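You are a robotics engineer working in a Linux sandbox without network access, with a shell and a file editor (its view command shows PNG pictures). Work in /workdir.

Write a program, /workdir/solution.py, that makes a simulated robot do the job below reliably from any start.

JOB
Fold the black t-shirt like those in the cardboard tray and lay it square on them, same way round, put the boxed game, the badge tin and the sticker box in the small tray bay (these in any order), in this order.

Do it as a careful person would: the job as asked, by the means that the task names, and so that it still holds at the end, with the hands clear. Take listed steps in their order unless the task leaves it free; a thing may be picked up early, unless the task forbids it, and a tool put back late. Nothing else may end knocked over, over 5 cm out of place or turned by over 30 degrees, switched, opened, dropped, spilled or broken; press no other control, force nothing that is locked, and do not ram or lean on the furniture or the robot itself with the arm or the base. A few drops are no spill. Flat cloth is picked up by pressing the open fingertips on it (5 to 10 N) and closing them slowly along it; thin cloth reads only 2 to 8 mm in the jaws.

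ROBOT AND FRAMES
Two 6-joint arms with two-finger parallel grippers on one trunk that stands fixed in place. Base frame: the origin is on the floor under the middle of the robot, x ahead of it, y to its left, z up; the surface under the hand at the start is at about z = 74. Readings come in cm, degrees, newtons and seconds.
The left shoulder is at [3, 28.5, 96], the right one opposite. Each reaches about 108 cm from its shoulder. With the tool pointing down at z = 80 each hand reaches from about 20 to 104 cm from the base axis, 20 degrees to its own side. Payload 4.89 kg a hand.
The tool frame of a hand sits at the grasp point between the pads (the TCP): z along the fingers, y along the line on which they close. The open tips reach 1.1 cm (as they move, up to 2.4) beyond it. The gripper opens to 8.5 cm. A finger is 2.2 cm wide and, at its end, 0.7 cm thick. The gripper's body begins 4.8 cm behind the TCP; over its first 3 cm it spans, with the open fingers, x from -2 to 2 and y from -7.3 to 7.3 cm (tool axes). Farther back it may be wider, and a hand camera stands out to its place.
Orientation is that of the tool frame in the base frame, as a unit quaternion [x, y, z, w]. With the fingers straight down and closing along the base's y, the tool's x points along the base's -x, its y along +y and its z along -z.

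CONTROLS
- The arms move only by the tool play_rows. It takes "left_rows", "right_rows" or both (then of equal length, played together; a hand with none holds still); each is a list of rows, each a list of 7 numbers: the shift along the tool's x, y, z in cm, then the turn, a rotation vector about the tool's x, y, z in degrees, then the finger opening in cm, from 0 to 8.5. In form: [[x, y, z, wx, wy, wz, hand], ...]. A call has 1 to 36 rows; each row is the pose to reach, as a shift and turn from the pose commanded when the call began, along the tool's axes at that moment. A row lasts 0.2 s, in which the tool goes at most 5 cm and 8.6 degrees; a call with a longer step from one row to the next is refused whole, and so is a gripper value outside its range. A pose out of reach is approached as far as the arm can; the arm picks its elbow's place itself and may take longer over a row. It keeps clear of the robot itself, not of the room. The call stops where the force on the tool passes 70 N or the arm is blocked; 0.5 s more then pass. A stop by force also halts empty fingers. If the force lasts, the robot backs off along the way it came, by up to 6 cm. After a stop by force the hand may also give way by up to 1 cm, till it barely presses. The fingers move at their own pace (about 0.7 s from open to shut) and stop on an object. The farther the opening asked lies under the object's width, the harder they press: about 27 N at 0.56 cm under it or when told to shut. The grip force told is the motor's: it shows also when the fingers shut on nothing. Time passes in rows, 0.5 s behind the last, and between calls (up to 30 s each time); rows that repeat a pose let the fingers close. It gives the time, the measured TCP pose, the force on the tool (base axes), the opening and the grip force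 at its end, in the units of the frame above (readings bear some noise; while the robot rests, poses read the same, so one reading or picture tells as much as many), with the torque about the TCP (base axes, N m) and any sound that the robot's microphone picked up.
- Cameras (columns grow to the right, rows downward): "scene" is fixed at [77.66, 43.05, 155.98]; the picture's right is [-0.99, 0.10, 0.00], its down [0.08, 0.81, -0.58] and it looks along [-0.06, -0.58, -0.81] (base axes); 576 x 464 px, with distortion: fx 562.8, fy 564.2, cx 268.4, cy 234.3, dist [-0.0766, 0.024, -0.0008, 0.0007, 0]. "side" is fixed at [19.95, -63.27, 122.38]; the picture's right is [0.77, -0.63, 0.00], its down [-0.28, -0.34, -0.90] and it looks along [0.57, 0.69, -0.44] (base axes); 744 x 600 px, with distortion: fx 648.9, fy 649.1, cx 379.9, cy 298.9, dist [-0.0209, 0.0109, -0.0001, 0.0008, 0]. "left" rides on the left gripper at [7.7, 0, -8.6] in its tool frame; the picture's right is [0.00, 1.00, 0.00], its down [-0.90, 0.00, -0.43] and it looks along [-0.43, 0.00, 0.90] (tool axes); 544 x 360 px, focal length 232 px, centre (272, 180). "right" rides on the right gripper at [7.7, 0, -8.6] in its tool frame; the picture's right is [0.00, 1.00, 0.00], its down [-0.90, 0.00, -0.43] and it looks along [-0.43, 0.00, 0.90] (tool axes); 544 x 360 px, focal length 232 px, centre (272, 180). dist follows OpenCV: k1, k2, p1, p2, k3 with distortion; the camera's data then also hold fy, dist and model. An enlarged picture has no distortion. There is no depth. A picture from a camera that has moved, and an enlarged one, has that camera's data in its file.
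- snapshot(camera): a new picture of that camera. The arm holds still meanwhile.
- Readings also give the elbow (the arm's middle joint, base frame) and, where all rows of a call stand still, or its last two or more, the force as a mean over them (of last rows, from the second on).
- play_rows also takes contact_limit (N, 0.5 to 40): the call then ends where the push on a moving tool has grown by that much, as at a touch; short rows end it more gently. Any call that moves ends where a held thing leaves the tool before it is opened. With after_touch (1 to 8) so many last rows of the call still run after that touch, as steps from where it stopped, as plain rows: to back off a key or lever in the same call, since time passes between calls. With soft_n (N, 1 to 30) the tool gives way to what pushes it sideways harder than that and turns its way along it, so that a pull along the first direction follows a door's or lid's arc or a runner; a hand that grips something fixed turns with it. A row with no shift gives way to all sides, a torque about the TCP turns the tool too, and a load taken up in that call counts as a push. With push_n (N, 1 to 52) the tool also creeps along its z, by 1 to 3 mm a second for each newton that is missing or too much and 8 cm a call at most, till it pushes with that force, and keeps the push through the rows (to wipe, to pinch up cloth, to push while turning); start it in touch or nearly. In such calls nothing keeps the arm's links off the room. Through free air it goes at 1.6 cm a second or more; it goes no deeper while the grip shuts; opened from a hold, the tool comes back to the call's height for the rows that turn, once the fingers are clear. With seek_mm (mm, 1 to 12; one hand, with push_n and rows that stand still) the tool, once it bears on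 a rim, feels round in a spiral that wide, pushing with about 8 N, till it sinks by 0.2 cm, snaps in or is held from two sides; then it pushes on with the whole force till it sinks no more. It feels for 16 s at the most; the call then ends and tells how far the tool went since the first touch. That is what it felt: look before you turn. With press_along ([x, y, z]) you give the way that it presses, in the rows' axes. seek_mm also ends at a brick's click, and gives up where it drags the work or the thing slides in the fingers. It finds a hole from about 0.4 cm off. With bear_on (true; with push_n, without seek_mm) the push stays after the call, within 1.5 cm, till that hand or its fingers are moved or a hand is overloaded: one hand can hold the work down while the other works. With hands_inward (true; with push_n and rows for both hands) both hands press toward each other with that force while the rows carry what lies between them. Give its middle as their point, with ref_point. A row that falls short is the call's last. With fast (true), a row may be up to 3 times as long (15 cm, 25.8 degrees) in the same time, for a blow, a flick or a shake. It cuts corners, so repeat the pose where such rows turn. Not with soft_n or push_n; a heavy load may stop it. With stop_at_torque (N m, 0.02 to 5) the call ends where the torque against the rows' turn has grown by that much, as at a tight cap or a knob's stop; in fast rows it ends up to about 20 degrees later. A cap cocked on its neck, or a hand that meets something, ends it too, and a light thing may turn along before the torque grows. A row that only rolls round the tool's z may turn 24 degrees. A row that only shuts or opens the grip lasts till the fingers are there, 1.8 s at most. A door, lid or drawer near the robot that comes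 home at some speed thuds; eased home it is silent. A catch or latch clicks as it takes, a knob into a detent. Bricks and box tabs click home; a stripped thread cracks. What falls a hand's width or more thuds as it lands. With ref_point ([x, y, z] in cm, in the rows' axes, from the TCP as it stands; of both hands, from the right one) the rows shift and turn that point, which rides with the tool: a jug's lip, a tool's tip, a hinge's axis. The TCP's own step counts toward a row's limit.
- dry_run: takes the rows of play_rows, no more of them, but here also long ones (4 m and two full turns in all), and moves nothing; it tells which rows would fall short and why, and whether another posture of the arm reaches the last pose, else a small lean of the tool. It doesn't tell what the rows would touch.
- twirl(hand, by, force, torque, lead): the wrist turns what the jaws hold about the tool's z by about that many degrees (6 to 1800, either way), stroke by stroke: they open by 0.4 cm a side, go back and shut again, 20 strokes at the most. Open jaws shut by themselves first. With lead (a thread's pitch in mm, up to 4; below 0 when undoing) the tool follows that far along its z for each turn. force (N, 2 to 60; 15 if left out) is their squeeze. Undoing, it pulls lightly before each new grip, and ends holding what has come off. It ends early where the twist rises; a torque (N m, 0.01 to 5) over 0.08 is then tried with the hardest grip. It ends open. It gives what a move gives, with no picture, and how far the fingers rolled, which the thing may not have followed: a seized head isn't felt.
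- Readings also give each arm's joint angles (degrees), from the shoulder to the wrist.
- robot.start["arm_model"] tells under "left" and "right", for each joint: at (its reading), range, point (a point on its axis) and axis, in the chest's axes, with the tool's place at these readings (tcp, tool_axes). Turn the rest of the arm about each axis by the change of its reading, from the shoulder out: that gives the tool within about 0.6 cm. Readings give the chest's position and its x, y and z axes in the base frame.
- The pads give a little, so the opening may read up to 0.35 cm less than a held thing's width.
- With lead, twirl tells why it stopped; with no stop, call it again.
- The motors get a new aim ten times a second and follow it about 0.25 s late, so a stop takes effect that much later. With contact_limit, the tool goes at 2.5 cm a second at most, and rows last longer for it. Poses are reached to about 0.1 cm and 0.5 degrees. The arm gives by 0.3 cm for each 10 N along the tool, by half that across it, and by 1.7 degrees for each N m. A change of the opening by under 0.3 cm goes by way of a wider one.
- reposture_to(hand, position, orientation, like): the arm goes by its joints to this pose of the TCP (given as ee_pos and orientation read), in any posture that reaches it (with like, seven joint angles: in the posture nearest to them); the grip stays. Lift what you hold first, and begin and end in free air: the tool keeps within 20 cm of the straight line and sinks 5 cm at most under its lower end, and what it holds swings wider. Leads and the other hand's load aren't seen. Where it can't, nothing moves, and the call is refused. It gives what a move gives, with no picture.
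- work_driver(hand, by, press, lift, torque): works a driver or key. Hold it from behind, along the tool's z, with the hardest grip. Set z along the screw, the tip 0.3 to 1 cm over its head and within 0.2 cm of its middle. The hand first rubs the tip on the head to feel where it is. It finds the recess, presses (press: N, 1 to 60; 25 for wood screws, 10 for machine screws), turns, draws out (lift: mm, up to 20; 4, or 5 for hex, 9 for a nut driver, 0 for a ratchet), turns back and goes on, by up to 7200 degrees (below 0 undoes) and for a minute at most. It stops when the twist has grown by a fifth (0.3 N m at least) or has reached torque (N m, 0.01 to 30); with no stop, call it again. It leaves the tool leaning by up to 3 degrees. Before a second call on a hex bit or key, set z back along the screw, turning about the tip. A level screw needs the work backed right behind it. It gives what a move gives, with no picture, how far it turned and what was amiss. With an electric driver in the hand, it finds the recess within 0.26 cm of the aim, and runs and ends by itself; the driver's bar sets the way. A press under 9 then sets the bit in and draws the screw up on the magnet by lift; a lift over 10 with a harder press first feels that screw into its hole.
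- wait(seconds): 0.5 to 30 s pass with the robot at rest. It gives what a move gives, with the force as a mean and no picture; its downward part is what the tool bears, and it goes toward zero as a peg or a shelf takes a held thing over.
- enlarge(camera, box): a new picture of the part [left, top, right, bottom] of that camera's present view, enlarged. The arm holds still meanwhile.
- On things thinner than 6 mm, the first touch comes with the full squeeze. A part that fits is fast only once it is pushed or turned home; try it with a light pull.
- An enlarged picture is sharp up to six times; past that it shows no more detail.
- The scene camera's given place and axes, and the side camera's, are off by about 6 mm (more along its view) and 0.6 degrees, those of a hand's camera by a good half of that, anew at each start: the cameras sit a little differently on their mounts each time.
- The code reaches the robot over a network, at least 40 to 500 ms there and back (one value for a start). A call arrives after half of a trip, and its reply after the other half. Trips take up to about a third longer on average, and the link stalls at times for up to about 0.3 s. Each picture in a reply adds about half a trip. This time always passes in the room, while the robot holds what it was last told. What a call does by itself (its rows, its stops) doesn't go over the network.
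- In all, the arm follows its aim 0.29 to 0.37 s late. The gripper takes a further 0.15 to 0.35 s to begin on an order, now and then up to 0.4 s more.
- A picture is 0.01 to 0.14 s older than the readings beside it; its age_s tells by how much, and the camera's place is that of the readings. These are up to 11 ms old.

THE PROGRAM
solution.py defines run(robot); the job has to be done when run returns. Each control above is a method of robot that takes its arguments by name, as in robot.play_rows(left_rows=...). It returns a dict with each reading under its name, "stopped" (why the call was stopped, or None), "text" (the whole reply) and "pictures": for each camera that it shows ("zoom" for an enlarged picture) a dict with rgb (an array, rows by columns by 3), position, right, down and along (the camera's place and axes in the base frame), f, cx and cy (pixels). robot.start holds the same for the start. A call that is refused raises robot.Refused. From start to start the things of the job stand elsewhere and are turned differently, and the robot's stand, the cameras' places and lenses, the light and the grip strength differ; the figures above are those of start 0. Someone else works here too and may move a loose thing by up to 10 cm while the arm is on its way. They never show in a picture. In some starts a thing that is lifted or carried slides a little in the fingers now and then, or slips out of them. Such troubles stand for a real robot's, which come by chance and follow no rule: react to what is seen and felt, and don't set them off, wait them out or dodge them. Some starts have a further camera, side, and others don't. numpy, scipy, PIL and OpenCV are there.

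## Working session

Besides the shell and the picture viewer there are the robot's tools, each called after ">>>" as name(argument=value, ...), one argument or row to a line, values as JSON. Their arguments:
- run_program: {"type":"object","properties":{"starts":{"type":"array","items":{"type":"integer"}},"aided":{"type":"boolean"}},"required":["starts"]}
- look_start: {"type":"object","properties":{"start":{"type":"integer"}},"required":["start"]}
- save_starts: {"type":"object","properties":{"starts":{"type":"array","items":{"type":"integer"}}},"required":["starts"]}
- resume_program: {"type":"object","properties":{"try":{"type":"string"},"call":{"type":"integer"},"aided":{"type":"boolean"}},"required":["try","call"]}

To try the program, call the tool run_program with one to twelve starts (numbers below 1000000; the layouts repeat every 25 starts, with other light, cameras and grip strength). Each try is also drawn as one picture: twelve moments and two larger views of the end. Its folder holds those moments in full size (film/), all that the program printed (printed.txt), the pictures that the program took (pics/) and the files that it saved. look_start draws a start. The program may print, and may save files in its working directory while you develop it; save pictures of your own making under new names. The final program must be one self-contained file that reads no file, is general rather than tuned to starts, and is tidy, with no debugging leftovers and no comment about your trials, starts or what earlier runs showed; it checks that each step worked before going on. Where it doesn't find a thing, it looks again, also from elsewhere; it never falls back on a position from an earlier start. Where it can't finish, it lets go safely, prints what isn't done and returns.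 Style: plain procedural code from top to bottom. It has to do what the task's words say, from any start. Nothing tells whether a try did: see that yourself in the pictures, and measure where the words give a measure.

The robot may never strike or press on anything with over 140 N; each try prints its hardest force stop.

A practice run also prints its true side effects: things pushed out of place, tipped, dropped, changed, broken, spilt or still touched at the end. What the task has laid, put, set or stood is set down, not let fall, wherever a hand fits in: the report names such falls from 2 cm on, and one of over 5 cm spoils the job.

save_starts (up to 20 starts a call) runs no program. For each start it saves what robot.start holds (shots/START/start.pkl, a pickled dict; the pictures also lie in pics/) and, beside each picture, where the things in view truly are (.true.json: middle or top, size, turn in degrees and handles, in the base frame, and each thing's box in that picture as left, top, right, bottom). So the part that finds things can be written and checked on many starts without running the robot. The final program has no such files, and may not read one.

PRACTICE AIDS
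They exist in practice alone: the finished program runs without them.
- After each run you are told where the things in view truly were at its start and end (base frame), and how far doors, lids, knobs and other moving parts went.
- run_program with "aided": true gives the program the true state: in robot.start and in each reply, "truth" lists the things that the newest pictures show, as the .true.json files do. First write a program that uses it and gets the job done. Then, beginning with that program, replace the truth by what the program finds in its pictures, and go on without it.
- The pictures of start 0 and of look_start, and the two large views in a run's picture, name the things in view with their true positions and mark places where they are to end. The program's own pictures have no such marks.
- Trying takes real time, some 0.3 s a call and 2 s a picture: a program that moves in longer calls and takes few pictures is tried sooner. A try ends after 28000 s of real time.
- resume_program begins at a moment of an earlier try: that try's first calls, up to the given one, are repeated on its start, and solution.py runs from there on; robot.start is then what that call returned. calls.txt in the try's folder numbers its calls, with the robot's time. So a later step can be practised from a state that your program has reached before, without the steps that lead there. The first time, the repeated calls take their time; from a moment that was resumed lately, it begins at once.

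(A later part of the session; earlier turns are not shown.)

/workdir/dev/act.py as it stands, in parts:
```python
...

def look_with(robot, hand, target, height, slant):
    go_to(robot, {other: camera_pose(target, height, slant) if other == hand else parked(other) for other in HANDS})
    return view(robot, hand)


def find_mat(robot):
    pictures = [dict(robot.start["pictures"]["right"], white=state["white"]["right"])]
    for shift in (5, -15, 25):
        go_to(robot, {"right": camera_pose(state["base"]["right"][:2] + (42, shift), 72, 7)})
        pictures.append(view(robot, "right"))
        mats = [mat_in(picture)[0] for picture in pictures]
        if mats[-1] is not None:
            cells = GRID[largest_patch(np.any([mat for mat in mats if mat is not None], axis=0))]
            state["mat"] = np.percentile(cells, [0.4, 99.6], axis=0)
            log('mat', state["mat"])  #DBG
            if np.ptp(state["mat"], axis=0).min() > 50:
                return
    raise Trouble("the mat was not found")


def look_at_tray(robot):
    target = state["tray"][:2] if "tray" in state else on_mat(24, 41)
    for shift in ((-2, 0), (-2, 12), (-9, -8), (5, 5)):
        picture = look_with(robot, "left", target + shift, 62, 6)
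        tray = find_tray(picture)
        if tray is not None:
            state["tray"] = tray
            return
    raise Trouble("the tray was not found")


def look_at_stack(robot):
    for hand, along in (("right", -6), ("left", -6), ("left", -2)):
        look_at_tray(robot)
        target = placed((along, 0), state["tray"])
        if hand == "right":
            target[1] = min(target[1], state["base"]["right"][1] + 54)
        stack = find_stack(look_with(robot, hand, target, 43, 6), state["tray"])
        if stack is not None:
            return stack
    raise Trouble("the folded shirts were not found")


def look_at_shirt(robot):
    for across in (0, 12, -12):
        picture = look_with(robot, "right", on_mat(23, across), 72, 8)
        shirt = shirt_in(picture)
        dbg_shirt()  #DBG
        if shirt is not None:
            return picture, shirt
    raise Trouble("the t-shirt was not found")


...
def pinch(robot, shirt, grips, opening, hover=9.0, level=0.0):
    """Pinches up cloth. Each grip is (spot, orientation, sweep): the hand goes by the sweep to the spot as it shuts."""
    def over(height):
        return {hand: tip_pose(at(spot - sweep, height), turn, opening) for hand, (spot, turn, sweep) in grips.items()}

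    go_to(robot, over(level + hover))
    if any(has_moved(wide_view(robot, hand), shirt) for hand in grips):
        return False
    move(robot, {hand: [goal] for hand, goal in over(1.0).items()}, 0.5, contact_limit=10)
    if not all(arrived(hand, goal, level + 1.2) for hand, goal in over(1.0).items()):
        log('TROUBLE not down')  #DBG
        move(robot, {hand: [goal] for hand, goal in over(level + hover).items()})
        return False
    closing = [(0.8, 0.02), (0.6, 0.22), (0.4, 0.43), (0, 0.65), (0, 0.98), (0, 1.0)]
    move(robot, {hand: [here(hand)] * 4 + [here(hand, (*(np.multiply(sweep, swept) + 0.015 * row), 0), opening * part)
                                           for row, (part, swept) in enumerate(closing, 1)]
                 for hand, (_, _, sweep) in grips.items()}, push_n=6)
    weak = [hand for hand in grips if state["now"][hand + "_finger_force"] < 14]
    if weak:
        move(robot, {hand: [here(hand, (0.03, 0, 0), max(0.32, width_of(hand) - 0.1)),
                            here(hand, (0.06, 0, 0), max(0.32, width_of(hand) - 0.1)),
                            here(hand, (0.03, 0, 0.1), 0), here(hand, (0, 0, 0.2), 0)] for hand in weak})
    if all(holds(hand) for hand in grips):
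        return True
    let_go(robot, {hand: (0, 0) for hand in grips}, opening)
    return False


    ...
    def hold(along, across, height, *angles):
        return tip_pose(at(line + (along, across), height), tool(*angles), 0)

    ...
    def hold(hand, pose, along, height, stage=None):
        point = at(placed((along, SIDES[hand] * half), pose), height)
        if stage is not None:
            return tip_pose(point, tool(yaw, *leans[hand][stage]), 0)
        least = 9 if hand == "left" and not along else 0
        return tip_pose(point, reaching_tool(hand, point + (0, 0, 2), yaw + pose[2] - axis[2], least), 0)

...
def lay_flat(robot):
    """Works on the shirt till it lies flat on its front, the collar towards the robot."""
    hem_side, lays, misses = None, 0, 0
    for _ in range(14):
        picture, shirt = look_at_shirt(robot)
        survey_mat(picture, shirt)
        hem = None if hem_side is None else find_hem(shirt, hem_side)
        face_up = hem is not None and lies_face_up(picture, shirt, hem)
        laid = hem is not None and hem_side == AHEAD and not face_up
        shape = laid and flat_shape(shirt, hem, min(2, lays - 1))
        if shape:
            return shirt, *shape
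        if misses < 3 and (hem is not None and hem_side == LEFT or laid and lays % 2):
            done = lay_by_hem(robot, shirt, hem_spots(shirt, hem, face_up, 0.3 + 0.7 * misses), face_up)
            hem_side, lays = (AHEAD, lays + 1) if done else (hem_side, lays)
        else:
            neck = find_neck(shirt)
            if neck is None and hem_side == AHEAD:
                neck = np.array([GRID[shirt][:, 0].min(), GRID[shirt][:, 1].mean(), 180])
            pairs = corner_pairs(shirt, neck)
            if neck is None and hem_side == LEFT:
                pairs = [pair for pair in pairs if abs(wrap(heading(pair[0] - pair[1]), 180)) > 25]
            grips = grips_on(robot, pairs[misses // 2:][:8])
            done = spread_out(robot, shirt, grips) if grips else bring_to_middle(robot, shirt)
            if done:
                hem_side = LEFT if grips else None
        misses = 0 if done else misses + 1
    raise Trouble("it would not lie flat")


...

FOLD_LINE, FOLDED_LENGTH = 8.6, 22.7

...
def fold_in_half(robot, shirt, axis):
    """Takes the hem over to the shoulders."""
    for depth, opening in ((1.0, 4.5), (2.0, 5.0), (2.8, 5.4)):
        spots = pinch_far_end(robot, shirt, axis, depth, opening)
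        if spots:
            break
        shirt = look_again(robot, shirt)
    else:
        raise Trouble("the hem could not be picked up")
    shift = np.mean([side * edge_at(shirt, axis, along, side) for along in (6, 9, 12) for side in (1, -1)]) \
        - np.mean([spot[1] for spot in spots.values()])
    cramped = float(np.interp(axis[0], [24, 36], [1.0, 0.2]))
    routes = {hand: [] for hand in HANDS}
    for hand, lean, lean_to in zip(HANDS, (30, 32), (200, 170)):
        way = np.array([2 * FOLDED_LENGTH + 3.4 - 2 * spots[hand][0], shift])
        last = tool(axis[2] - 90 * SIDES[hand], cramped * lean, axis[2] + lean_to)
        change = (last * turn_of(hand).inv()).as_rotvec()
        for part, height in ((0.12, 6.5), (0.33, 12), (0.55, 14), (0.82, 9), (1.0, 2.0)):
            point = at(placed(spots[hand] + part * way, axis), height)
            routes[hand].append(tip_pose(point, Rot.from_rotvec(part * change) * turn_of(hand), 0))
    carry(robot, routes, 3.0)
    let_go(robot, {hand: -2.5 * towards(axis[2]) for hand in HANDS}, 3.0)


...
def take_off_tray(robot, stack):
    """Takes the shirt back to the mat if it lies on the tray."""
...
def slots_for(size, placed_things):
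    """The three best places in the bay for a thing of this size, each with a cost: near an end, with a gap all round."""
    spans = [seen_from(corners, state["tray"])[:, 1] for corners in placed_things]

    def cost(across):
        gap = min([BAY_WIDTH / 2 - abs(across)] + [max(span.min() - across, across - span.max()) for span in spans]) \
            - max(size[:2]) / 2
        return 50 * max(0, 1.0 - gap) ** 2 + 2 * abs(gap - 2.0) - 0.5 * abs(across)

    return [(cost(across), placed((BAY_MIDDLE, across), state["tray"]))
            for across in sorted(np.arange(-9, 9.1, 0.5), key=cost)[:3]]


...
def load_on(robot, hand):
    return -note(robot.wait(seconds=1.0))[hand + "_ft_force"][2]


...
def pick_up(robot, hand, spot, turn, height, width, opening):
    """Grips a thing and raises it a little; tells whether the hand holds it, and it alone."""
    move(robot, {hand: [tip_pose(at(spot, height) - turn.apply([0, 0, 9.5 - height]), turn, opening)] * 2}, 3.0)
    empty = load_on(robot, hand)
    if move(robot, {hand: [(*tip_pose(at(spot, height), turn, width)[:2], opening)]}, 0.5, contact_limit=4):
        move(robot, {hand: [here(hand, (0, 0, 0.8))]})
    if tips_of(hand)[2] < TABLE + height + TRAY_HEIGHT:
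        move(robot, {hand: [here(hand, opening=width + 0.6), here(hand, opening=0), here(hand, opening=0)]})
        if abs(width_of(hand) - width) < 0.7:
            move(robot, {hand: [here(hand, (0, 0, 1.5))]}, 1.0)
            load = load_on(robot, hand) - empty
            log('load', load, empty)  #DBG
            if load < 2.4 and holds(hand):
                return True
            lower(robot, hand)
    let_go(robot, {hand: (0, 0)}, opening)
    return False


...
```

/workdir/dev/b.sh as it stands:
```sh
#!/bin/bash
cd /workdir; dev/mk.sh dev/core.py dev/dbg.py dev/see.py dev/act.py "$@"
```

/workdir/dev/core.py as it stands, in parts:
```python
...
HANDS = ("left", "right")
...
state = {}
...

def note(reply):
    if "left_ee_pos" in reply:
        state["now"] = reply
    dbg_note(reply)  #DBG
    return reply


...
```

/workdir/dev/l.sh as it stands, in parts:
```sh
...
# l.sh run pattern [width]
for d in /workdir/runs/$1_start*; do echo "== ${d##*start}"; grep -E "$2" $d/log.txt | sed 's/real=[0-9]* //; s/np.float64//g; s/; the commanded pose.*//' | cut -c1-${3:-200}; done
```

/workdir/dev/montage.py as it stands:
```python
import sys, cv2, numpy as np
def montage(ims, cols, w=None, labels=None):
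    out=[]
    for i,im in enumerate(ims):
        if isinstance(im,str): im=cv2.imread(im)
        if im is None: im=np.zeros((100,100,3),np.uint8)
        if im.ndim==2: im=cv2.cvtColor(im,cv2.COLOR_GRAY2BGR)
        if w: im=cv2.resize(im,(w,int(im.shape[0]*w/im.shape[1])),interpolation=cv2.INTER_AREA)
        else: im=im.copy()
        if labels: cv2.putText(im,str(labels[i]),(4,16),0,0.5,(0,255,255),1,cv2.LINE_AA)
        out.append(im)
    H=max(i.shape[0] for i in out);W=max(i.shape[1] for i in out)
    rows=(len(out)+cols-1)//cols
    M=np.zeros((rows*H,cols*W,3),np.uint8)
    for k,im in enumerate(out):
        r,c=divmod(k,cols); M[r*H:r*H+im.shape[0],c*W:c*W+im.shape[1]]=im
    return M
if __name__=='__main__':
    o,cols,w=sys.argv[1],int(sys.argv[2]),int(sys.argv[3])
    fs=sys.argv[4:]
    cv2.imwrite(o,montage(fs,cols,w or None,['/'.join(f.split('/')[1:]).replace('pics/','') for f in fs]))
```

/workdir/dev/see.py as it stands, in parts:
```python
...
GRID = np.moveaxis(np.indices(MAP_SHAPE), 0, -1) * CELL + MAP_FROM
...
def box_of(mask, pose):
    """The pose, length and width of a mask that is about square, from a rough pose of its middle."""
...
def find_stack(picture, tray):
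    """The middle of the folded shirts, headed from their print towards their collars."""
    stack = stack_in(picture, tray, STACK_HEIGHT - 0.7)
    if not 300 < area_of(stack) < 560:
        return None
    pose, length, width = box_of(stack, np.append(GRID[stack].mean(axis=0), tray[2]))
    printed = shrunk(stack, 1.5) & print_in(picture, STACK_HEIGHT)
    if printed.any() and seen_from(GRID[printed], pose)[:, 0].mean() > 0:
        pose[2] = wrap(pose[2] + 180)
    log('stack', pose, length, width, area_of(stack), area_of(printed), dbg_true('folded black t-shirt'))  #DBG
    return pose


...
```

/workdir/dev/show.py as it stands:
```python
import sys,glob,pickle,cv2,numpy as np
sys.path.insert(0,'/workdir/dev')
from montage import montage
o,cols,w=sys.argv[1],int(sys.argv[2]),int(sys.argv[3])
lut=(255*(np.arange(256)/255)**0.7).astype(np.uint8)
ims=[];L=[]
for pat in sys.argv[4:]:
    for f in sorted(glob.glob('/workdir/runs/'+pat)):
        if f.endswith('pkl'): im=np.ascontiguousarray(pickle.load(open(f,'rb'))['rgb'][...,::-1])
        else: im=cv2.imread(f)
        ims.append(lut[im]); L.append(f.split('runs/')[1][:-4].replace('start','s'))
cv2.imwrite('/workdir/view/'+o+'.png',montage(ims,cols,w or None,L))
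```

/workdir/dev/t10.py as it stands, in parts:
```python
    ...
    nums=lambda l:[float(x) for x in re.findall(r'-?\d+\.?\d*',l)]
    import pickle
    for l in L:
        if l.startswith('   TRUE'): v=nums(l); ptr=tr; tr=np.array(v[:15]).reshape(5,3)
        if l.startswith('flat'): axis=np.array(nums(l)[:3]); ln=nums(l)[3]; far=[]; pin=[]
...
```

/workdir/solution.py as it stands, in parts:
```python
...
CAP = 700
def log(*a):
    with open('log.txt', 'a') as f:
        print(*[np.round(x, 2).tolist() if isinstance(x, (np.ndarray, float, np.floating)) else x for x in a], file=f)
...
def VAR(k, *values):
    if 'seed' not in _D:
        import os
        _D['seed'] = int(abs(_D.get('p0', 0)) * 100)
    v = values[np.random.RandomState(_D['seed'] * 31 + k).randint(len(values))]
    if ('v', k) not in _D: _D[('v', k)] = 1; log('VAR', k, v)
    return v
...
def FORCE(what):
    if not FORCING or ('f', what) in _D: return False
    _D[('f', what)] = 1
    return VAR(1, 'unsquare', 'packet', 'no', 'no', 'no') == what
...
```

```bash
cd /workdir && awk '/t=382.6/{f=1} f' runs/024_start507/log.txt | sed 's/real=[0-9]* //; s/np.float64//g; s/; the commanded pose.*//; s/: the force on the tool changed.*//; s/) (0.*TRUE/) TRUE/' | grep -E '^(PIC.*put|badge|\[pick)' | cut -c1-130 | head -50; cat runs/024_start507/printed.txt; grep -l 'left the tool' runs/0{13,14,23,24}_*/log.txt
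```

```text
badge tin (0.05, [81.9, 12.7, 5.0], 2.7) TRUE [82.4, 12.6, 75.3] 168.0
badge tin (0.07, [82.5, 12.8, 49.1], 2.7) TRUE [82.4, 12.6, 75.3] 168.0
PIC 48 put_in_bay
badge tin (0.07, [82.4, 12.6, 164.4], 2.7) TRUE [82.4, 12.6, 75.3] 168.0
[pick_up] t=403.3 n=2 l:[82.3, 12.6, 9.5] e0.1 F[0.2, 0.5, 0.3] w7.1 g0.0 
[pick_up] t=409.6 n=16 l:[82.3, 12.8, 1.5] e0.2 F[0.5, 0.4, 0.1] w7.1 g0.1 
[pick_up] t=413.3 n=3 l:[82.3, 12.8, 1.0] e0.0 F[-1.0, 0.2, 2.4] w4.82 g23.9 
[pick_up] t=414.8 n=2 l:[82.2, 12.7, 2.3] e0.2 F[0.0, 0.0, -0.4] w4.82 g23.5 
badge tin (0.06, [81.9, 10.5, 39.9], 2.7) TRUE [82.3, 10.4, 75.3] 169.0
badge tin (0.06, [82.3, 10.6, 152.6], 2.7) TRUE [82.3, 10.4, 75.3] 169.0
PIC 53 put_in_bay
badge tin (0.06, [82.3, 10.4, 29.7], 2.7) TRUE [82.3, 10.4, 75.3] 169.0
[pick_up] t=437.3 n=2 l:[82.3, 10.5, 9.5] e0.1 F[0.3, 0.4, 0.4] w7.11 g0.2 
[pick_up] t=443.4 n=16 l:[82.2, 10.4, 1.6] e0.1 F[0.4, -0.1, -0.7] w7.11 g0.0 
[pick_up] t=446.2 n=3 l:[82.2, 10.4, 1.0] e0.0 F[-0.5, -0.4, -0.1] w4.79 g23.5 
[pick_up] t=447.6 n=2 l:[82.2, 10.3, 2.6] e0.0 F[-0.1, 0.1, 0.0] w4.79 g24.2 
badge tin (0.06, [76.5, 3.0, 10.1], 2.7) TRUE [76.9, 3.0, 75.3] 177.0
badge tin (0.07, [77.1, 3.1, 146.6], 2.7) TRUE [76.9, 3.0, 75.3] 177.0
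PIC 58 put_in_bay
badge tin (0.07, [76.9, 3.0, 114.4], 2.7) TRUE [76.9, 3.0, 75.3] 177.0
[pick_up] t=471.1 n=2 l:[76.9, 3.0, 9.5] e0.1 F[-0.5, -0.4, -0.2] w7.08 g0.1 
[pick_up] t=477.3 n=17 l:[77.0, 3.0, 1.5] e0.1 F[-0.1, 0.1, 0.6] w7.08 g0.1 
[pick_up] t=479.5 n=3 l:[77.0, 3.1, 1.0] e0.0 F[0.0, 0.9, -0.2] w4.86 g23.8 
[pick_up] t=480.9 n=2 l:[77.0, 3.0, 2.5] e0.1 F[0.1, 0.6, -0.4] w4.86 g24.0 
badge tin (0.03, [65.2, -5.3, 52.0], 2.7) TRUE [65.5, -5.4, 75.7] 93.0
runs/014_start319/log.txt
runs/023_start409/log.txt
runs/024_start507/log.txt
runs/024_start513/log.txt
runs/024_start521/log.txt
```

```bash
cd /workdir && for s in 513 521; do grep -B8 'left the tool' runs/024_start$s/log.txt | grep -E '^(\[pick_up.* n=3|\[carry|badge|boxed|sticker|lift)' | sed 's/real=[0-9]* //; s/) (0.*TRUE/) TRUE/' | cut -c1-170; done; python dev/show.py a 1 1800 '024_start516/film.png'
```

```text
sticker box (0.07, [82.0, 29.9, 136.8], 3.0) TRUE [82.3, 29.8, 75.5] -42.0
[pick_up] t=254.1 n=3 l:[82.0, 29.8, 1.0] e0.1 F[0.7, -0.8, -0.4] w3.6 g37.2 
lift 8.3
badge tin (0.06, [86.2, 15.6, 25.1], 2.7) TRUE [85.9, 15.8, 75.3] 73.0
[pick_up] t=286.1 n=3 l:[86.2, 15.7, 1.0] e0.0 F[-0.5, 0.2, 0.6] w4.91 g39.2 
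lift 8.3
[carry] t=291.9 n=19 l:[77.7, 16.3, 10.5] e9.4 F[0.8, -0.4, 0.5] w0.02 g31.1 stopped in row 13 (left hand): the held thing left the tool; the commanded pose is now the me
```

View /workdir/runs/024_start516/film.png

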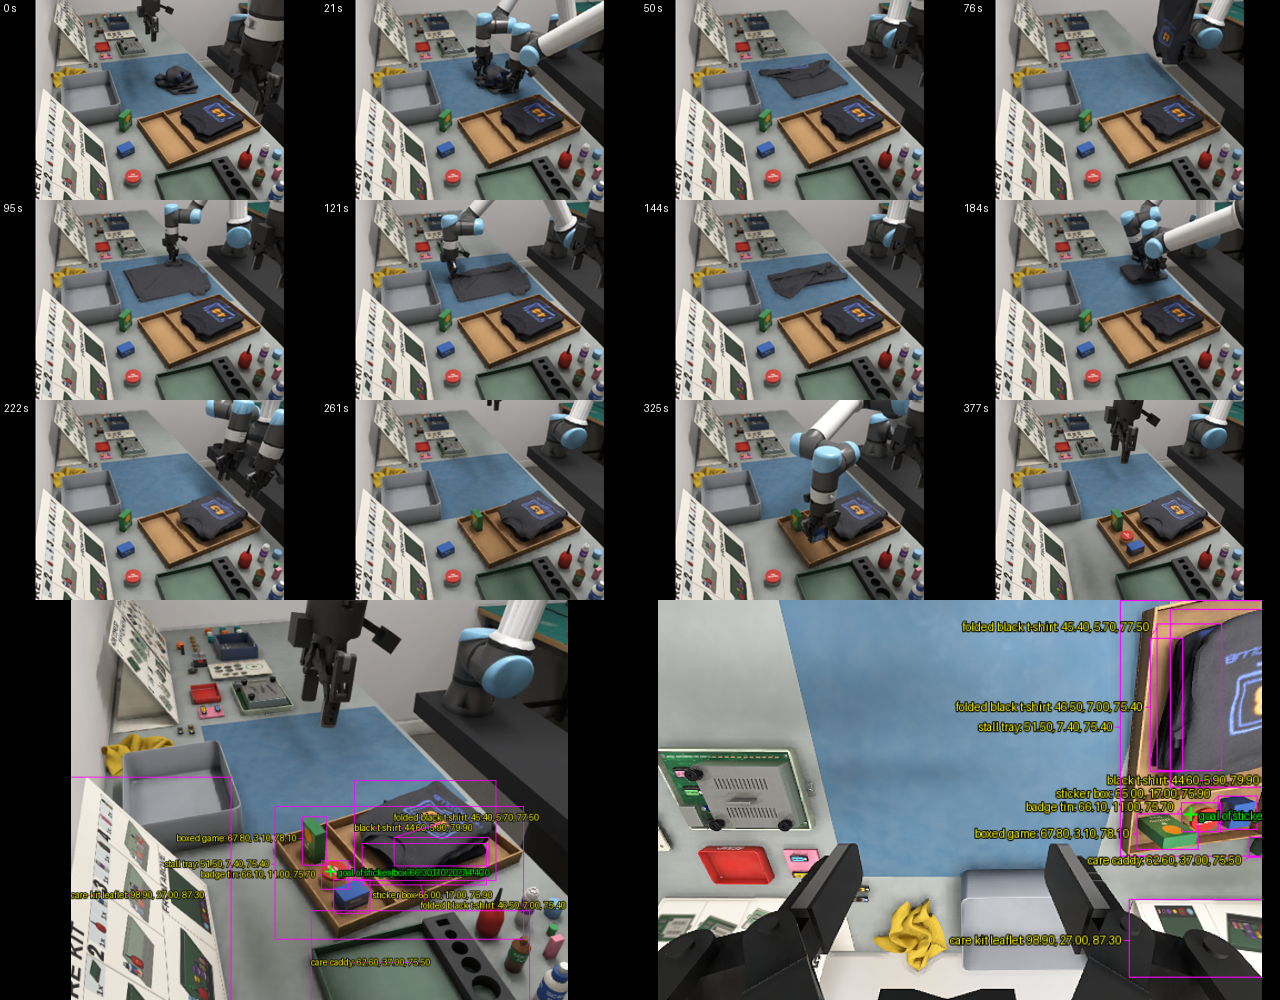

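```bash
cd /workdir && python - <<'E'
def sub(f, a, b):
    s=open(f).read(); assert s.count(a)==1,(f,a,s.count(a)); open(f,'w').write(s.replace(a,b))
A,C='dev/act.py','dev/core.py'
sub(A,"2 * FOLDED_LENGTH + 3.4 - 2 * spots[hand][0]","2 * (FOLDED_LENGTH - spots[hand][0]) + 1.8 * cramped")
sub(A,"FOLD_LINE, FOLDED_LENGTH = 8.6, 22.7","FOLD_LINE, FOLDED_LENGTH = 8.6, 23.3")
sub(A,"load < 2.4","load < 2.8")
sub(A,"robot.wait(seconds=1.0)","robot.wait(seconds=1.5)")
sub(A,"The three best places in the bay for a thing of this size, each with a cost: near an end, with a gap all round.","The three best places in the bay for a thing of this size, with their costs: near an end, a gap all round.")
s=open(C).read()
open(C,'w').write('''"""Folds the black t-shirt, lays it on the others in the tray, then puts the three small things in the small bay.

The shirt is spread by two corners, drawn out flat on its front by the hem, folded at both sides and in half, and
turned print up as it is laid on the stack. Everything is found with the hand cameras, which also check each step.

Lengths are in cm and angles in degrees, in the base frame. A place is (x, y) on the table, a pose is
(x, y, heading), a waypoint is (TCP, orientation, opening), and a mask is a map of the table in square cells.
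"""
'''+s)
E
cat > dev/final.sh <<'E'
#!/bin/bash
cd /workdir; cat dev/core.py <(echo) dev/see.py dev/act.py | grep -v '#DBG$' > solution.py
python - <<'P'
import ast,re
s=open('/workdir/solution.py').read(); t=ast.parse(s); L=s.split('\n')
print(len(L),'lines; long:',[i+1 for i,l in enumerate(L) if len(l)>120],'dbg:',re.findall(r'dbg_\w+|\blog\(\'|VAR|FORCE|CAP\b|truth|open\(',s), '3 blanks:',s.count('\n\n\n\n'))
loads={n.id for n in ast.walk(t) if isinstance(n,ast.Name) and isinstance(n.ctx,ast.Load)}
top=[n.name for n in t.body if isinstance(n,(ast.FunctionDef,ast.ClassDef))]+[x.id for n in t.body if isinstance(n,ast.Assign) for x in ast.walk(n.targets[0]) if isinstance(x,ast.Name)]
print('unused top:',[n for n in top if n not in loads])
import builtins
for f in t.body:
    if isinstance(f,ast.FunctionDef):
        ld={n.id for n in ast.walk(f) if isinstance(n,ast.Name) and isinstance(n.ctx,ast.Load)}
        st={n.id for n in ast.walk(f) if isinstance(n,ast.Name) and isinstance(n.ctx,ast.Store)}|{a.arg for a in ast.walk(f) if isinstance(a,ast.arg)}|{g.name for g in ast.walk(f) if isinstance(g,ast.FunctionDef) and g is not f}
        u=st-ld-{'_'}; m=ld-st-set(top)-set(dir(builtins))-{'np','cv2','itertools','ndimage','optimize','Rot'}; sh=st&set(top)
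        if u or m or sh: print(f.name,'unused',u,'missing',m,'shadows',sh)
P
E
chmod +x dev/final.sh; dev/final.sh
```

```text
1315 lines; long: [] dbg: [] 3 blanks: 1
unused top: ['run']
find_stack unused {'length', 'width'} missing set() shadows set()
fold_shirt unused set() missing {'trouble'} shadows set()
run unused set() missing {'trouble'} shadows set()
```

```bash
cd /workdir && python - <<'E'
def sub(f, a, b):
    s=open(f).read(); assert s.count(a)==1,(f,a,s.count(a)); open(f,'w').write(s.replace(a,b))
A,C,S='dev/act.py','dev/core.py','dev/see.py'
sub(S,"pose, length, width = box_of(stack, np.append(GRID[stack].mean(axis=0), tray[2]))","pose = box_of(stack, np.append(GRID[stack].mean(axis=0), tray[2]))[0]")
sub(S,"log('stack', pose, length, width,","log('stack', pose,")
sub(A,'''    """Pinches up cloth. Each grip is (spot, orientation, sweep): the hand goes by the sweep to the spot as it shuts."""
''','''    """Pinches up cloth that lies at most this level over the table; tells whether each hand got hold.

    A grip is (spot, orientation, sweep): the hand goes by the sweep to the spot as it shuts.
    """
''')
sub(A,'''    """Works on the shirt till it lies flat on its front, the collar towards the robot."""
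''','''    """Works on the shirt till it lies flat on its front, the collar towards the robot; gives mask, axis and length.

    Spreading should leave the hem open on the left, and laying by the hem should leave it ahead.
    """
''')
sub(A,'''def find_mat(robot):
''','''def find_mat(robot):
    """Notes the mat's near right and far left corners."""
''')
sub(A,'''def look_at_tray(robot):
''','''def look_at_tray(robot):
    """Notes the pose of the tray."""
''')
sub(A,'''def look_at_stack(robot):
''','''def look_at_stack(robot):
    """The pose of the folded shirts in the tray."""
''')
sub(A,'''def look_at_shirt(robot):
''','''def look_at_shirt(robot):
    """A picture of the mat, and the mask of the loose shirt in it."""
''')
sub(A,'''def look_with(robot, hand, target, height, slant):
''','''def look_with(robot, hand, target, height, slant):
    """A picture of the target by one hand's camera, with the other hand out of the way."""
''')
sub(C,'''def note(reply):
''','''def note(reply):
    """Keeps the newest readings."""
''')
s=open(A).read(); open(A,'w').write('\n\n'+s.lstrip('\n'))
s=open(S).read(); open(S,'w').write('\n'+s.strip('\n')+'\n')
s=open(C).read(); open(C,'w').write(s.strip('\n')+'\n')
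E
dev/final.sh; grep -n -B2 -A2 -Pzo '\n\n\n\n.*' solution.py | head; cat > dev/x4.py <<'E'

def run(robot):
    import pickle
    s = pickle.load(open('/workdir/shots/0/start.pkl', 'rb')) if 'arm_model' not in robot.start else robot.start
    note(robot.start)
    state["base"] = {'left': np.array([6, 42, 96.]), 'right': np.array([6, -42, 96.])}
    state["grip"] = {hand: 8.5 for hand in HANDS}
    state.update(STATE)
    take_off_tray(robot, np.array([37.64, -6.09, -0.6]))
    look_at_shirt(robot)
E
python - <<'E'
import pickle,glob,numpy as np
l=pickle.load(open(glob.glob('/workdir/runs/024_start515/d25_*')[0],'rb')); r=pickle.load(open(glob.glob('/workdir/runs/024_start515/d03_*')[0],'rb'))
A=lambda v:f'np.array({np.round(v,3).tolist()})'
s=open('/workdir/dev/x4.py').read().replace("    import pickle\n    s = pickle.load(open('/workdir/shots/0/start.pkl', 'rb')) if 'arm_model' not in robot.start else robot.start\n","")
open('/workdir/dev/x4.py','w').write(s+f"STATE=dict(mat={A(l['mat'])},tray={A(l['tray'])},white=dict(left={A(l['white'])},right={A(r['white'])}))\n")
E
dev/b.sh dev/x4.py; grep -B3 '^end ' runs/024_start515/log.txt | cut -c1-60; sed -n 78,92p runs/024_start515/calls.txt | cut -c1-80
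```

```text
1326 lines; long: [] dbg: [] 3 blanks: 0
unused top: ['run']
fold_shirt unused set() missing {'trouble'} shadows set()
run unused set() missing {'trouble'} shadows set()
[let_go] t=192.0 real=1502 n=5 l:[27.7, 1.2, 13.5] e0.4 F[-1
[go_to] t=194.1 real=1504 n=7 l:[39.9, -6.1, 32.5] e0.2 F[0.
PIC 25 look_with
end [37.64, -6.09, -0.6] [37.13, -5.45, -2.77] 22.44 18.92 0
78 170.4 s enlarge
79 173.3 s play_rows
80 173.4 s snapshot
81 173.6 s snapshot
82 177.0 s play_rows
83 180.4 s play_rows
84 185.6 s play_rows
85 189.6 s play_rows
86 192.0 s play_rows
87 194.1 s play_rows
88 194.2 s enlarge
89 196.0 s play_rows
90 196.1 s enlarge
91 198.3 s play_rows
92 198.4 s enlarge
```

```bash
cd /workdir && cat dev/final.sh && ls dev && ls runs | tail -15 && wc -l solution.py dev/core.py dev/see.py dev/act.py && cat dev/x4.py
```

```text
#!/bin/bash
cd /workdir; cat dev/core.py <(echo) dev/see.py dev/act.py | grep -v '#DBG$' > solution.py
python - <<'P'
import ast,re
s=open('/workdir/solution.py').read(); t=ast.parse(s); L=s.split('\n')
print(len(L),'lines; long:',[i+1 for i,l in enumerate(L) if len(l)>120],'dbg:',re.findall(r'dbg_\w+|\blog\(\'|VAR|FORCE|CAP\b|truth|open\(',s), '3 blanks:',s.count('\n\n\n\n'))
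loads={n.id for n in ast.walk(t) if isinstance(n,ast.Name) and isinstance(n.ctx,ast.Load)}
top=[n.name for n in t.body if isinstance(n,(ast.FunctionDef,ast.ClassDef))]+[x.id for n in t.body if isinstance(n,ast.Assign) for x in ast.walk(n.targets[0]) if isinstance(x,ast.Name)]
print('unused top:',[n for n in top if n not in loads])
import builtins
for f in t.body:
    if isinstance(f,ast.FunctionDef):
        ld={n.id for n in ast.walk(f) if isinstance(n,ast.Name) and isinstance(n.ctx,ast.Load)}
        st={n.id for n in ast.walk(f) if isinstance(n,ast.Name) and isinstance(n.ctx,ast.Store)}|{a.arg for a in ast.walk(f) if isinstance(a,ast.arg)}|{g.name for g in ast.walk(f) if isinstance(g,ast.FunctionDef) and g is not f}
        u=st-ld-{'_'}; m=ld-st-set(top)-set(dir(builtins))-{'np','cv2','itertools','ndimage','optimize','Rot'}; sh=st&set(top)
        if u or m or sh: print(f.name,'unused',u,'missing',m,'shadows',sh)
P
act.py
act_008.py
act_009.py
act_013.py
act_014.py
act_023.py
act_024.py
b.sh
core.py
core_013.py
core_014.py
core_023.py
core_024.py
dbg.py
e1.py
e2.py
e3.py
e4.py
ends.sh
final.sh
k.txt
kin.py
l.sh
layouts.pkl
lib0.py
mg.py
mk.sh
mock.py
montage.py
plan.py
see.py
see_009.py
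see_013.py
see_014.py
see_023.py
see_024.py
shirtvis.py
show.py
t1.py
t10.py
t2.py
t3.py
t4.py
t5.py
t6.py
t7.py
t8.py
t9.py
vis.py
x1.py
x2.py
x3.py
x4.py
023_start417
023_start422
023_start423
024_start500
024_start502
024_start503
024_start507
024_start512
024_start513
024_start515
024_start516
024_start518
024_start519
024_start521
024_start524
  1437 solution.py
   262 dev/core.py
   353 dev/see.py
   745 dev/act.py
  2797 total

def run(robot):
    note(robot.start)
    state["base"] = {'left': np.array([6, 42, 96.]), 'right': np.array([6, -42, 96.])}
    state["grip"] = {hand: 8.5 for hand in HANDS}
    state.update(STATE)
    take_off_tray(robot, np.array([37.64, -6.09, -0.6]))
    look_at_shirt(robot)
STATE=dict(mat=np.array([[22.25, -71.0], [77.25, -18.25]]),tray=np.array([43.836, -5.172, -1.292]),white=dict(left=np.array([0.014000000432133675, 0.03099999949336052, 5.249000072479248]),right=np.array([0.04600000008940697, 0.02800000086426735, 5.045000076293945])))
```

>>> resume_program(
  try="024_start515",
  call=88,
  aided=true,
)

```text
start 515: the program ran to its end; ended at 234 s after 17 calls; force stops 0; side effects: none; picture: runs/025_start515/film.png
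truly, at the start (base frame, cm): black t-shirt middle [43.8, -35.6, 77.2], its own corners (two of the hem, then the upper outer ends) [[35.9, -36.1, 74.1], [43.1, -35.1, 74.1], [48.7, -45.4, 74.1], [38.3, -27.9, 74.1]], the middle of its top edge [52.2, -37.7, 74.5], 20% lying open; boxed game middle [77.6, 15.4, 77.7], turned 170.0 degrees; small tray bay top [59.4, -6.2, 74.4], turned -91.0 degrees; badge tin middle [78.5, 3.2, 75.3], turned 44.0 degrees; sticker box middle [73.8, -16.9, 75.5], turned 29.0 degrees; air blower middle [40.0, 19.5, 79.1], turned -90.0 degrees; care caddy middle [57.6, 27.0, 75.5], turned -90.0 degrees; contact fluid bottle middle [40.0, 27.0, 77.5], turned -90.0 degrees; swab tube middle [33.0, 19.5, 77.8], turned -90.0 degrees; screen spray bottle middle [40.0, 34.5, 79.0], turned -90.0 degrees; stall tray middle [44.4, -5.9, 75.4], turned -91.0 degrees; folded black t-shirt middle [38.1, -6.2, 77.5], turned -90.0 degrees; contact eraser middle [33.0, 27.0, 76.3], turned -90.0 degrees; folded black t-shirt middle [39.1, -5.9, 75.4], turned -93.0 degrees; green nozzle cap middle [29.7, 23.3, 74.9], turned 90.0 degrees; key brush middle [33.0, 34.5, 77.8], turned -90.0 degrees
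truly, at the end (base frame, cm): black t-shirt middle [48.9, -38.6, 76.7], its own corners (two of the hem, then the upper outer ends) [[43.1, -36.4, 74.2], [44.6, -39.4, 74.1], [58.3, -37.0, 76.7], [58.5, -37.8, 76.0]], the middle of its top edge [62.4, -37.5, 75.5], 24% lying open; boxed game middle [77.6, 15.4, 77.7], turned 170.0 degrees; small tray bay top [59.4, -6.2, 74.4], turned -91.0 degrees; badge tin middle [78.5, 3.2, 75.3], turned 44.0 degrees; sticker box middle [73.8, -16.9, 75.5], turned 29.0 degrees; air blower middle [40.0, 19.5, 79.1], turned -90.0 degrees; contact fluid bottle middle [40.0, 27.0, 77.5], turned -90.0 degrees; swab tube middle [33.0, 19.5, 77.8], turned -90.0 degrees; screen spray bottle middle [40.0, 34.5, 79.0], turned -90.0 degrees; contact eraser middle [33.0, 27.0, 76.3], turned -90.0 degrees; key brush middle [33.0, 34.5, 77.8], turned -90.0 degrees; care caddy middle [57.6, 27.0, 75.5], turned -90.0 degrees; green nozzle cap middle [29.7, 23.3, 74.9], turned 90.0 degrees; blue cap middle [26.5, 19.5, 75.4], turned 90.0 degrees; purple cap middle [26.5, 27.0, 74.8], turned 90.0 degrees; yellow screw cap middle [26.5, 34.5, 74.8], turned 90.0 degrees
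```

```bash
cd /workdir && cat dev/core.py
```

```text
"""Folds the black t-shirt, lays it on the others in the tray, then puts the three small things in the small bay.

The shirt is spread by two corners, drawn out flat on its front by the hem, folded at both sides and in half, and
turned print up as it is laid on the stack. Everything is found with the hand cameras, which also check each step.

Lengths are in cm and angles in degrees, in the base frame. A place is (x, y) on the table, a pose is
(x, y, heading), a waypoint is (TCP, orientation, opening), and a mask is a map of the table in square cells.
"""
import itertools

import cv2
import numpy as np
from scipy import ndimage, optimize
from scipy.spatial.transform import Rotation as Rot

HANDS = ("left", "right")
SIDES = {"left": 1, "right": -1}
AHEAD, LEFT = 0, 90
TABLE = 74.0
state = {}


class Trouble(Exception):
    """A step that cannot be finished."""


# ---------------------------------------------------------------- geometry

def unit(v):
    v = np.asarray(v, float)
    return v / max(np.linalg.norm(v), 1e-9)


def heading(v):
    return float(np.degrees(np.arctan2(v[1], v[0])))


def towards(angle):
    return np.array([np.cos(np.radians(angle)), np.sin(np.radians(angle))])


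def left_of(v):
    return np.array([-v[1], v[0]])


def wrap(angle, period=360.0):
    return (angle + period / 2) % period - period / 2


def at(xy, height):
    """The point that lies this high over a place on the table."""
    return np.array([xy[0], xy[1], TABLE + height])


def placed(points, pose):
    """Points given along and to the left of a pose (x, y, heading), as places on the table."""
    along = towards(pose[2])
    return np.asarray(pose[:2]) + np.asarray(points, float) @ np.array([along, left_of(along)])


def seen_from(places, pose):
    """Places on the table, as points along and to the left of a pose."""
    along = towards(pose[2])
    return (np.asarray(places, float) - pose[:2]) @ np.array([along, left_of(along)]).T


def tilted(lean, lean_to):
    """The turn that makes fingers which point down lean towards the heading lean_to."""
    return Rot.from_rotvec(-np.radians(lean) * np.append(left_of(towards(lean_to)), 0.0))


def tool(yaw=0.0, lean=0.0, lean_to=0.0):
    """Fingers down, turned by yaw and then leaned."""
    return tilted(lean, lean_to) * Rot.from_euler("z", yaw, degrees=True) * Rot.from_quat([0, 1, 0, 0])


def gripping_tool(yaw, lean):
    """The tool leaned about the line on which it closes, so that both fingertips stay level."""
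    return tool(yaw, lean, yaw)


def lean_of(turn):
    return float(np.degrees(np.arccos(np.clip(-turn.apply([0, 0, 1])[2], -1, 1))))


def tip_length(opening):
    """How far the fingertips reach beyond the TCP."""
    return float(np.interp(opening, [0, 2, 3, 4, 5, 6, 7, 8.5], [2.4, 2.36, 2.29, 2.18, 2.03, 1.83, 1.58, 1.1]))


def tip_pose(point, turn, opening):
    """The waypoint (TCP, orientation, opening) that has the middle of the fingertips at the point."""
    return np.asarray(point, float) - turn.apply([0, 0, tip_length(opening)]), turn, opening


def arm_at(hand, place, turn):
    """For a TCP pose: the stretch from shoulder to wrist in cm, and the angle of the last joint."""
    along, across = turn.apply([0, 0, 1]), turn.apply([1, 0, 0])
    wrist = place - 24.2 * along - state["base"][hand]
    out = towards(heading(wrist) + SIDES[hand] * np.degrees(np.arcsin(min(1.0, 13.4 / np.linalg.norm(wrist[:2])))))
    normal = np.append(left_of(out), 0.0)
    link = unit(np.cross(along, normal))
    joint = wrist - 10.0 * link
    roll = np.degrees(np.arctan2(np.cross(across, link) @ along, -across @ link))
    return float(np.hypot(joint[:2] @ out, joint[2])), float(roll)


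def outward(hand, point):
    """The heading from an arm's base to a point."""
    return heading(np.asarray(point)[:2] - state["base"][hand][:2])


def reaching_tool(hand, point, yaw, least=0):
    """The tool at this yaw, leaned away from the arm's base just enough for its tips to reach the point."""
    for lean in range(least, 66, 3):
        turn = tool(yaw, lean, outward(hand, point))
        if arm_at(hand, *tip_pose(point, turn, 0)[:2])[0] < 78.5:
            break
    return turn


# ---------------------------------------------------------------- moving

def note(reply):
    """Keeps the newest readings."""
    if "left_ee_pos" in reply:
        state["now"] = reply
    dbg_note(reply)  #DBG
    return reply


def place_of(hand):
    return np.array(state["now"][hand + "_ee_pos"], float)


def turn_of(hand):
    return Rot.from_quat(state["now"][hand + "_orientation"])


def width_of(hand):
    return state["now"][hand + "_width"]


def tips_of(hand):
    return place_of(hand) + turn_of(hand).apply([0, 0, tip_length(width_of(hand))])


def here(hand, shift=(0, 0, 0), opening=None):
    """The waypoint where the hand is now, shifted along the base axes."""
    return place_of(hand) + shift, turn_of(hand), state["grip"][hand] if opening is None else opening


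def drawn_back(hand, height):
    """The shift that raises a hand by so much; a leaning one also goes back along its lean."""
    return height * np.append(-turn_of(hand).apply([0, 0, 1])[:2], 1)


def lean_and_yaw(hand, place, turn):
    """An orientation as a tilt vector and a yaw; the yaw is counted the way round that the wrist can go."""
    along = turn.apply([0, 0, 1])
    tilt = unit(np.cross([0, 0, -1], along)) * np.arccos(np.clip(-along[2], -1, 1))
    yaw = heading((Rot.from_rotvec(-tilt) * turn).apply([-1, 0, 0]))
    rough = outward(hand, place) - arm_at(hand, place, turn)[1]
    return np.append(tilt, np.radians(rough + wrap(yaw - rough)))


def poses_along(routes, step, swing):
    """For each hand, the poses that lead through its waypoints in such steps of way and turn, the hands in step."""
    poses = {hand: [] for hand in routes}
    last = {hand: here(hand) for hand in routes}
    for leg in zip(*routes.values()):
        goal = dict(zip(routes, leg))
        angles = {hand: (lean_and_yaw(hand, *last[hand][:2]), lean_and_yaw(hand, *goal[hand][:2])) for hand in routes}
        count = 1
        for hand, (first, second) in angles.items():
            count = max(count, np.linalg.norm(goal[hand][0] - last[hand][0]) / step,
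                        1.1 * np.degrees(np.linalg.norm(second - first)) / swing)
        count = int(np.ceil(count))
        for hand, (first, second) in angles.items():
            for part in np.arange(1, count + 1) / count:
                mix = first + part * (second - first)
                poses[hand].append((last[hand][0] + part * (goal[hand][0] - last[hand][0]),
                                    Rot.from_rotvec(mix[:3]) * tool(np.degrees(mix[3])), goal[hand][2]))
        last = goal
    return poses


def rows_for(hand, poses):
    back = turn_of(hand).inv()
    return [[*map(float, back.apply(place - place_of(hand))), *map(float, (back * turn).as_rotvec(degrees=True)),
             float(opening)] for place, turn, opening in poses]


def move(robot, routes, step=4.6, swing=7.8, **options):
    """Takes each hand of routes through its waypoints; gives why it stopped, or None."""
    poses = poses_along(routes, step, swing)
    for begin in range(0, max(map(len, poses.values())), 36):
        rows = {hand + "_rows": rows_for(hand, poses[hand][begin:begin + 36]) for hand in routes}
        state["grip"].update({hand: rows[hand + "_rows"][-1][6] for hand in routes})
        stopped = note(robot.play_rows(**rows, **options))["stopped"]
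        dbg_move(rows, options, {h: poses[h][begin:begin + 36][-1] for h in routes})  #DBG
        if stopped:
            return stopped
    return None


def travel(robot, routes):
    """A brisk move of empty hands through free air."""
    return move(robot, routes, step=9.0, swing=18.0, fast=True)


def within_reach(robot, routes):
    rows = {hand + "_rows": rows_for(hand, poses[:36]) for hand, poses in poses_along(routes, 12.0, 24.0).items()}
    log('dry', robot.dry_run(**rows)["text"][:200])  #DBG
    return "fall short" not in robot.dry_run(**rows)["text"]


def arrived(hand, waypoint, within=1.5):
    return np.linalg.norm(place_of(hand) - waypoint[0]) < within \
        and np.degrees((turn_of(hand).inv() * waypoint[1]).magnitude()) < 4 * within


def go_to(robot, goals):
    """Takes empty hands up clear of the table's things and to their goals; one by one if they hinder each other."""
    def route(hand):
        return [here(hand, drawn_back(hand, max(0, TABLE + 14 - tips_of(hand)[2]))), goals[hand]]

    hands = [hand for hand, goal in goals.items() if not arrived(hand, goal) or state["grip"][hand] != goal[2]]
    if hands:
        travel(robot, {hand: route(hand) for hand in hands})
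    for hand in 2 * hands:
        if not arrived(hand, goals[hand], 4.0):
            travel(robot, {hand: route(hand)})


def holds(hand):
    return state["grip"][hand] == 0 and width_of(hand) > 0.07


def carry(robot, routes, step=3.5):
    """A move with something in the jaws, which has to be there still at its end."""
    stopped = move(robot, routes, step)
    if not all(holds(hand) for hand in routes):
        raise Trouble("it slipped out of the fingers")
    if stopped or not all(arrived(hand, route[-1], 4.0) for hand, route in routes.items()):
        raise Trouble("the arm did not get there")


def let_go(robot, aways, opening):
    """Opens the jaws, draws each hand aside by its shift and lifts it."""
    move(robot, {hand: [here(hand, (0, 0, 0), opening), here(hand, (0, 0, 0.1), opening),
                        here(hand, (*away, 0.2), opening), here(hand, (*away, 3), opening),
                        here(hand, drawn_back(hand, 4.5) + (*away, 3), opening)] for hand, away in aways.items()})


def set_up(robot):
    state.clear()
    note(robot.start)
    chest = np.array(robot.start["chest position"], float)
    state["base"] = {hand: chest + robot.start["arm_model"][hand]["point"][0] for hand in HANDS}
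    state["grip"] = {hand: 8.5 for hand in HANDS}
    state["white"] = {hand: white_of(robot.start["pictures"][hand]) for hand in HANDS}
```

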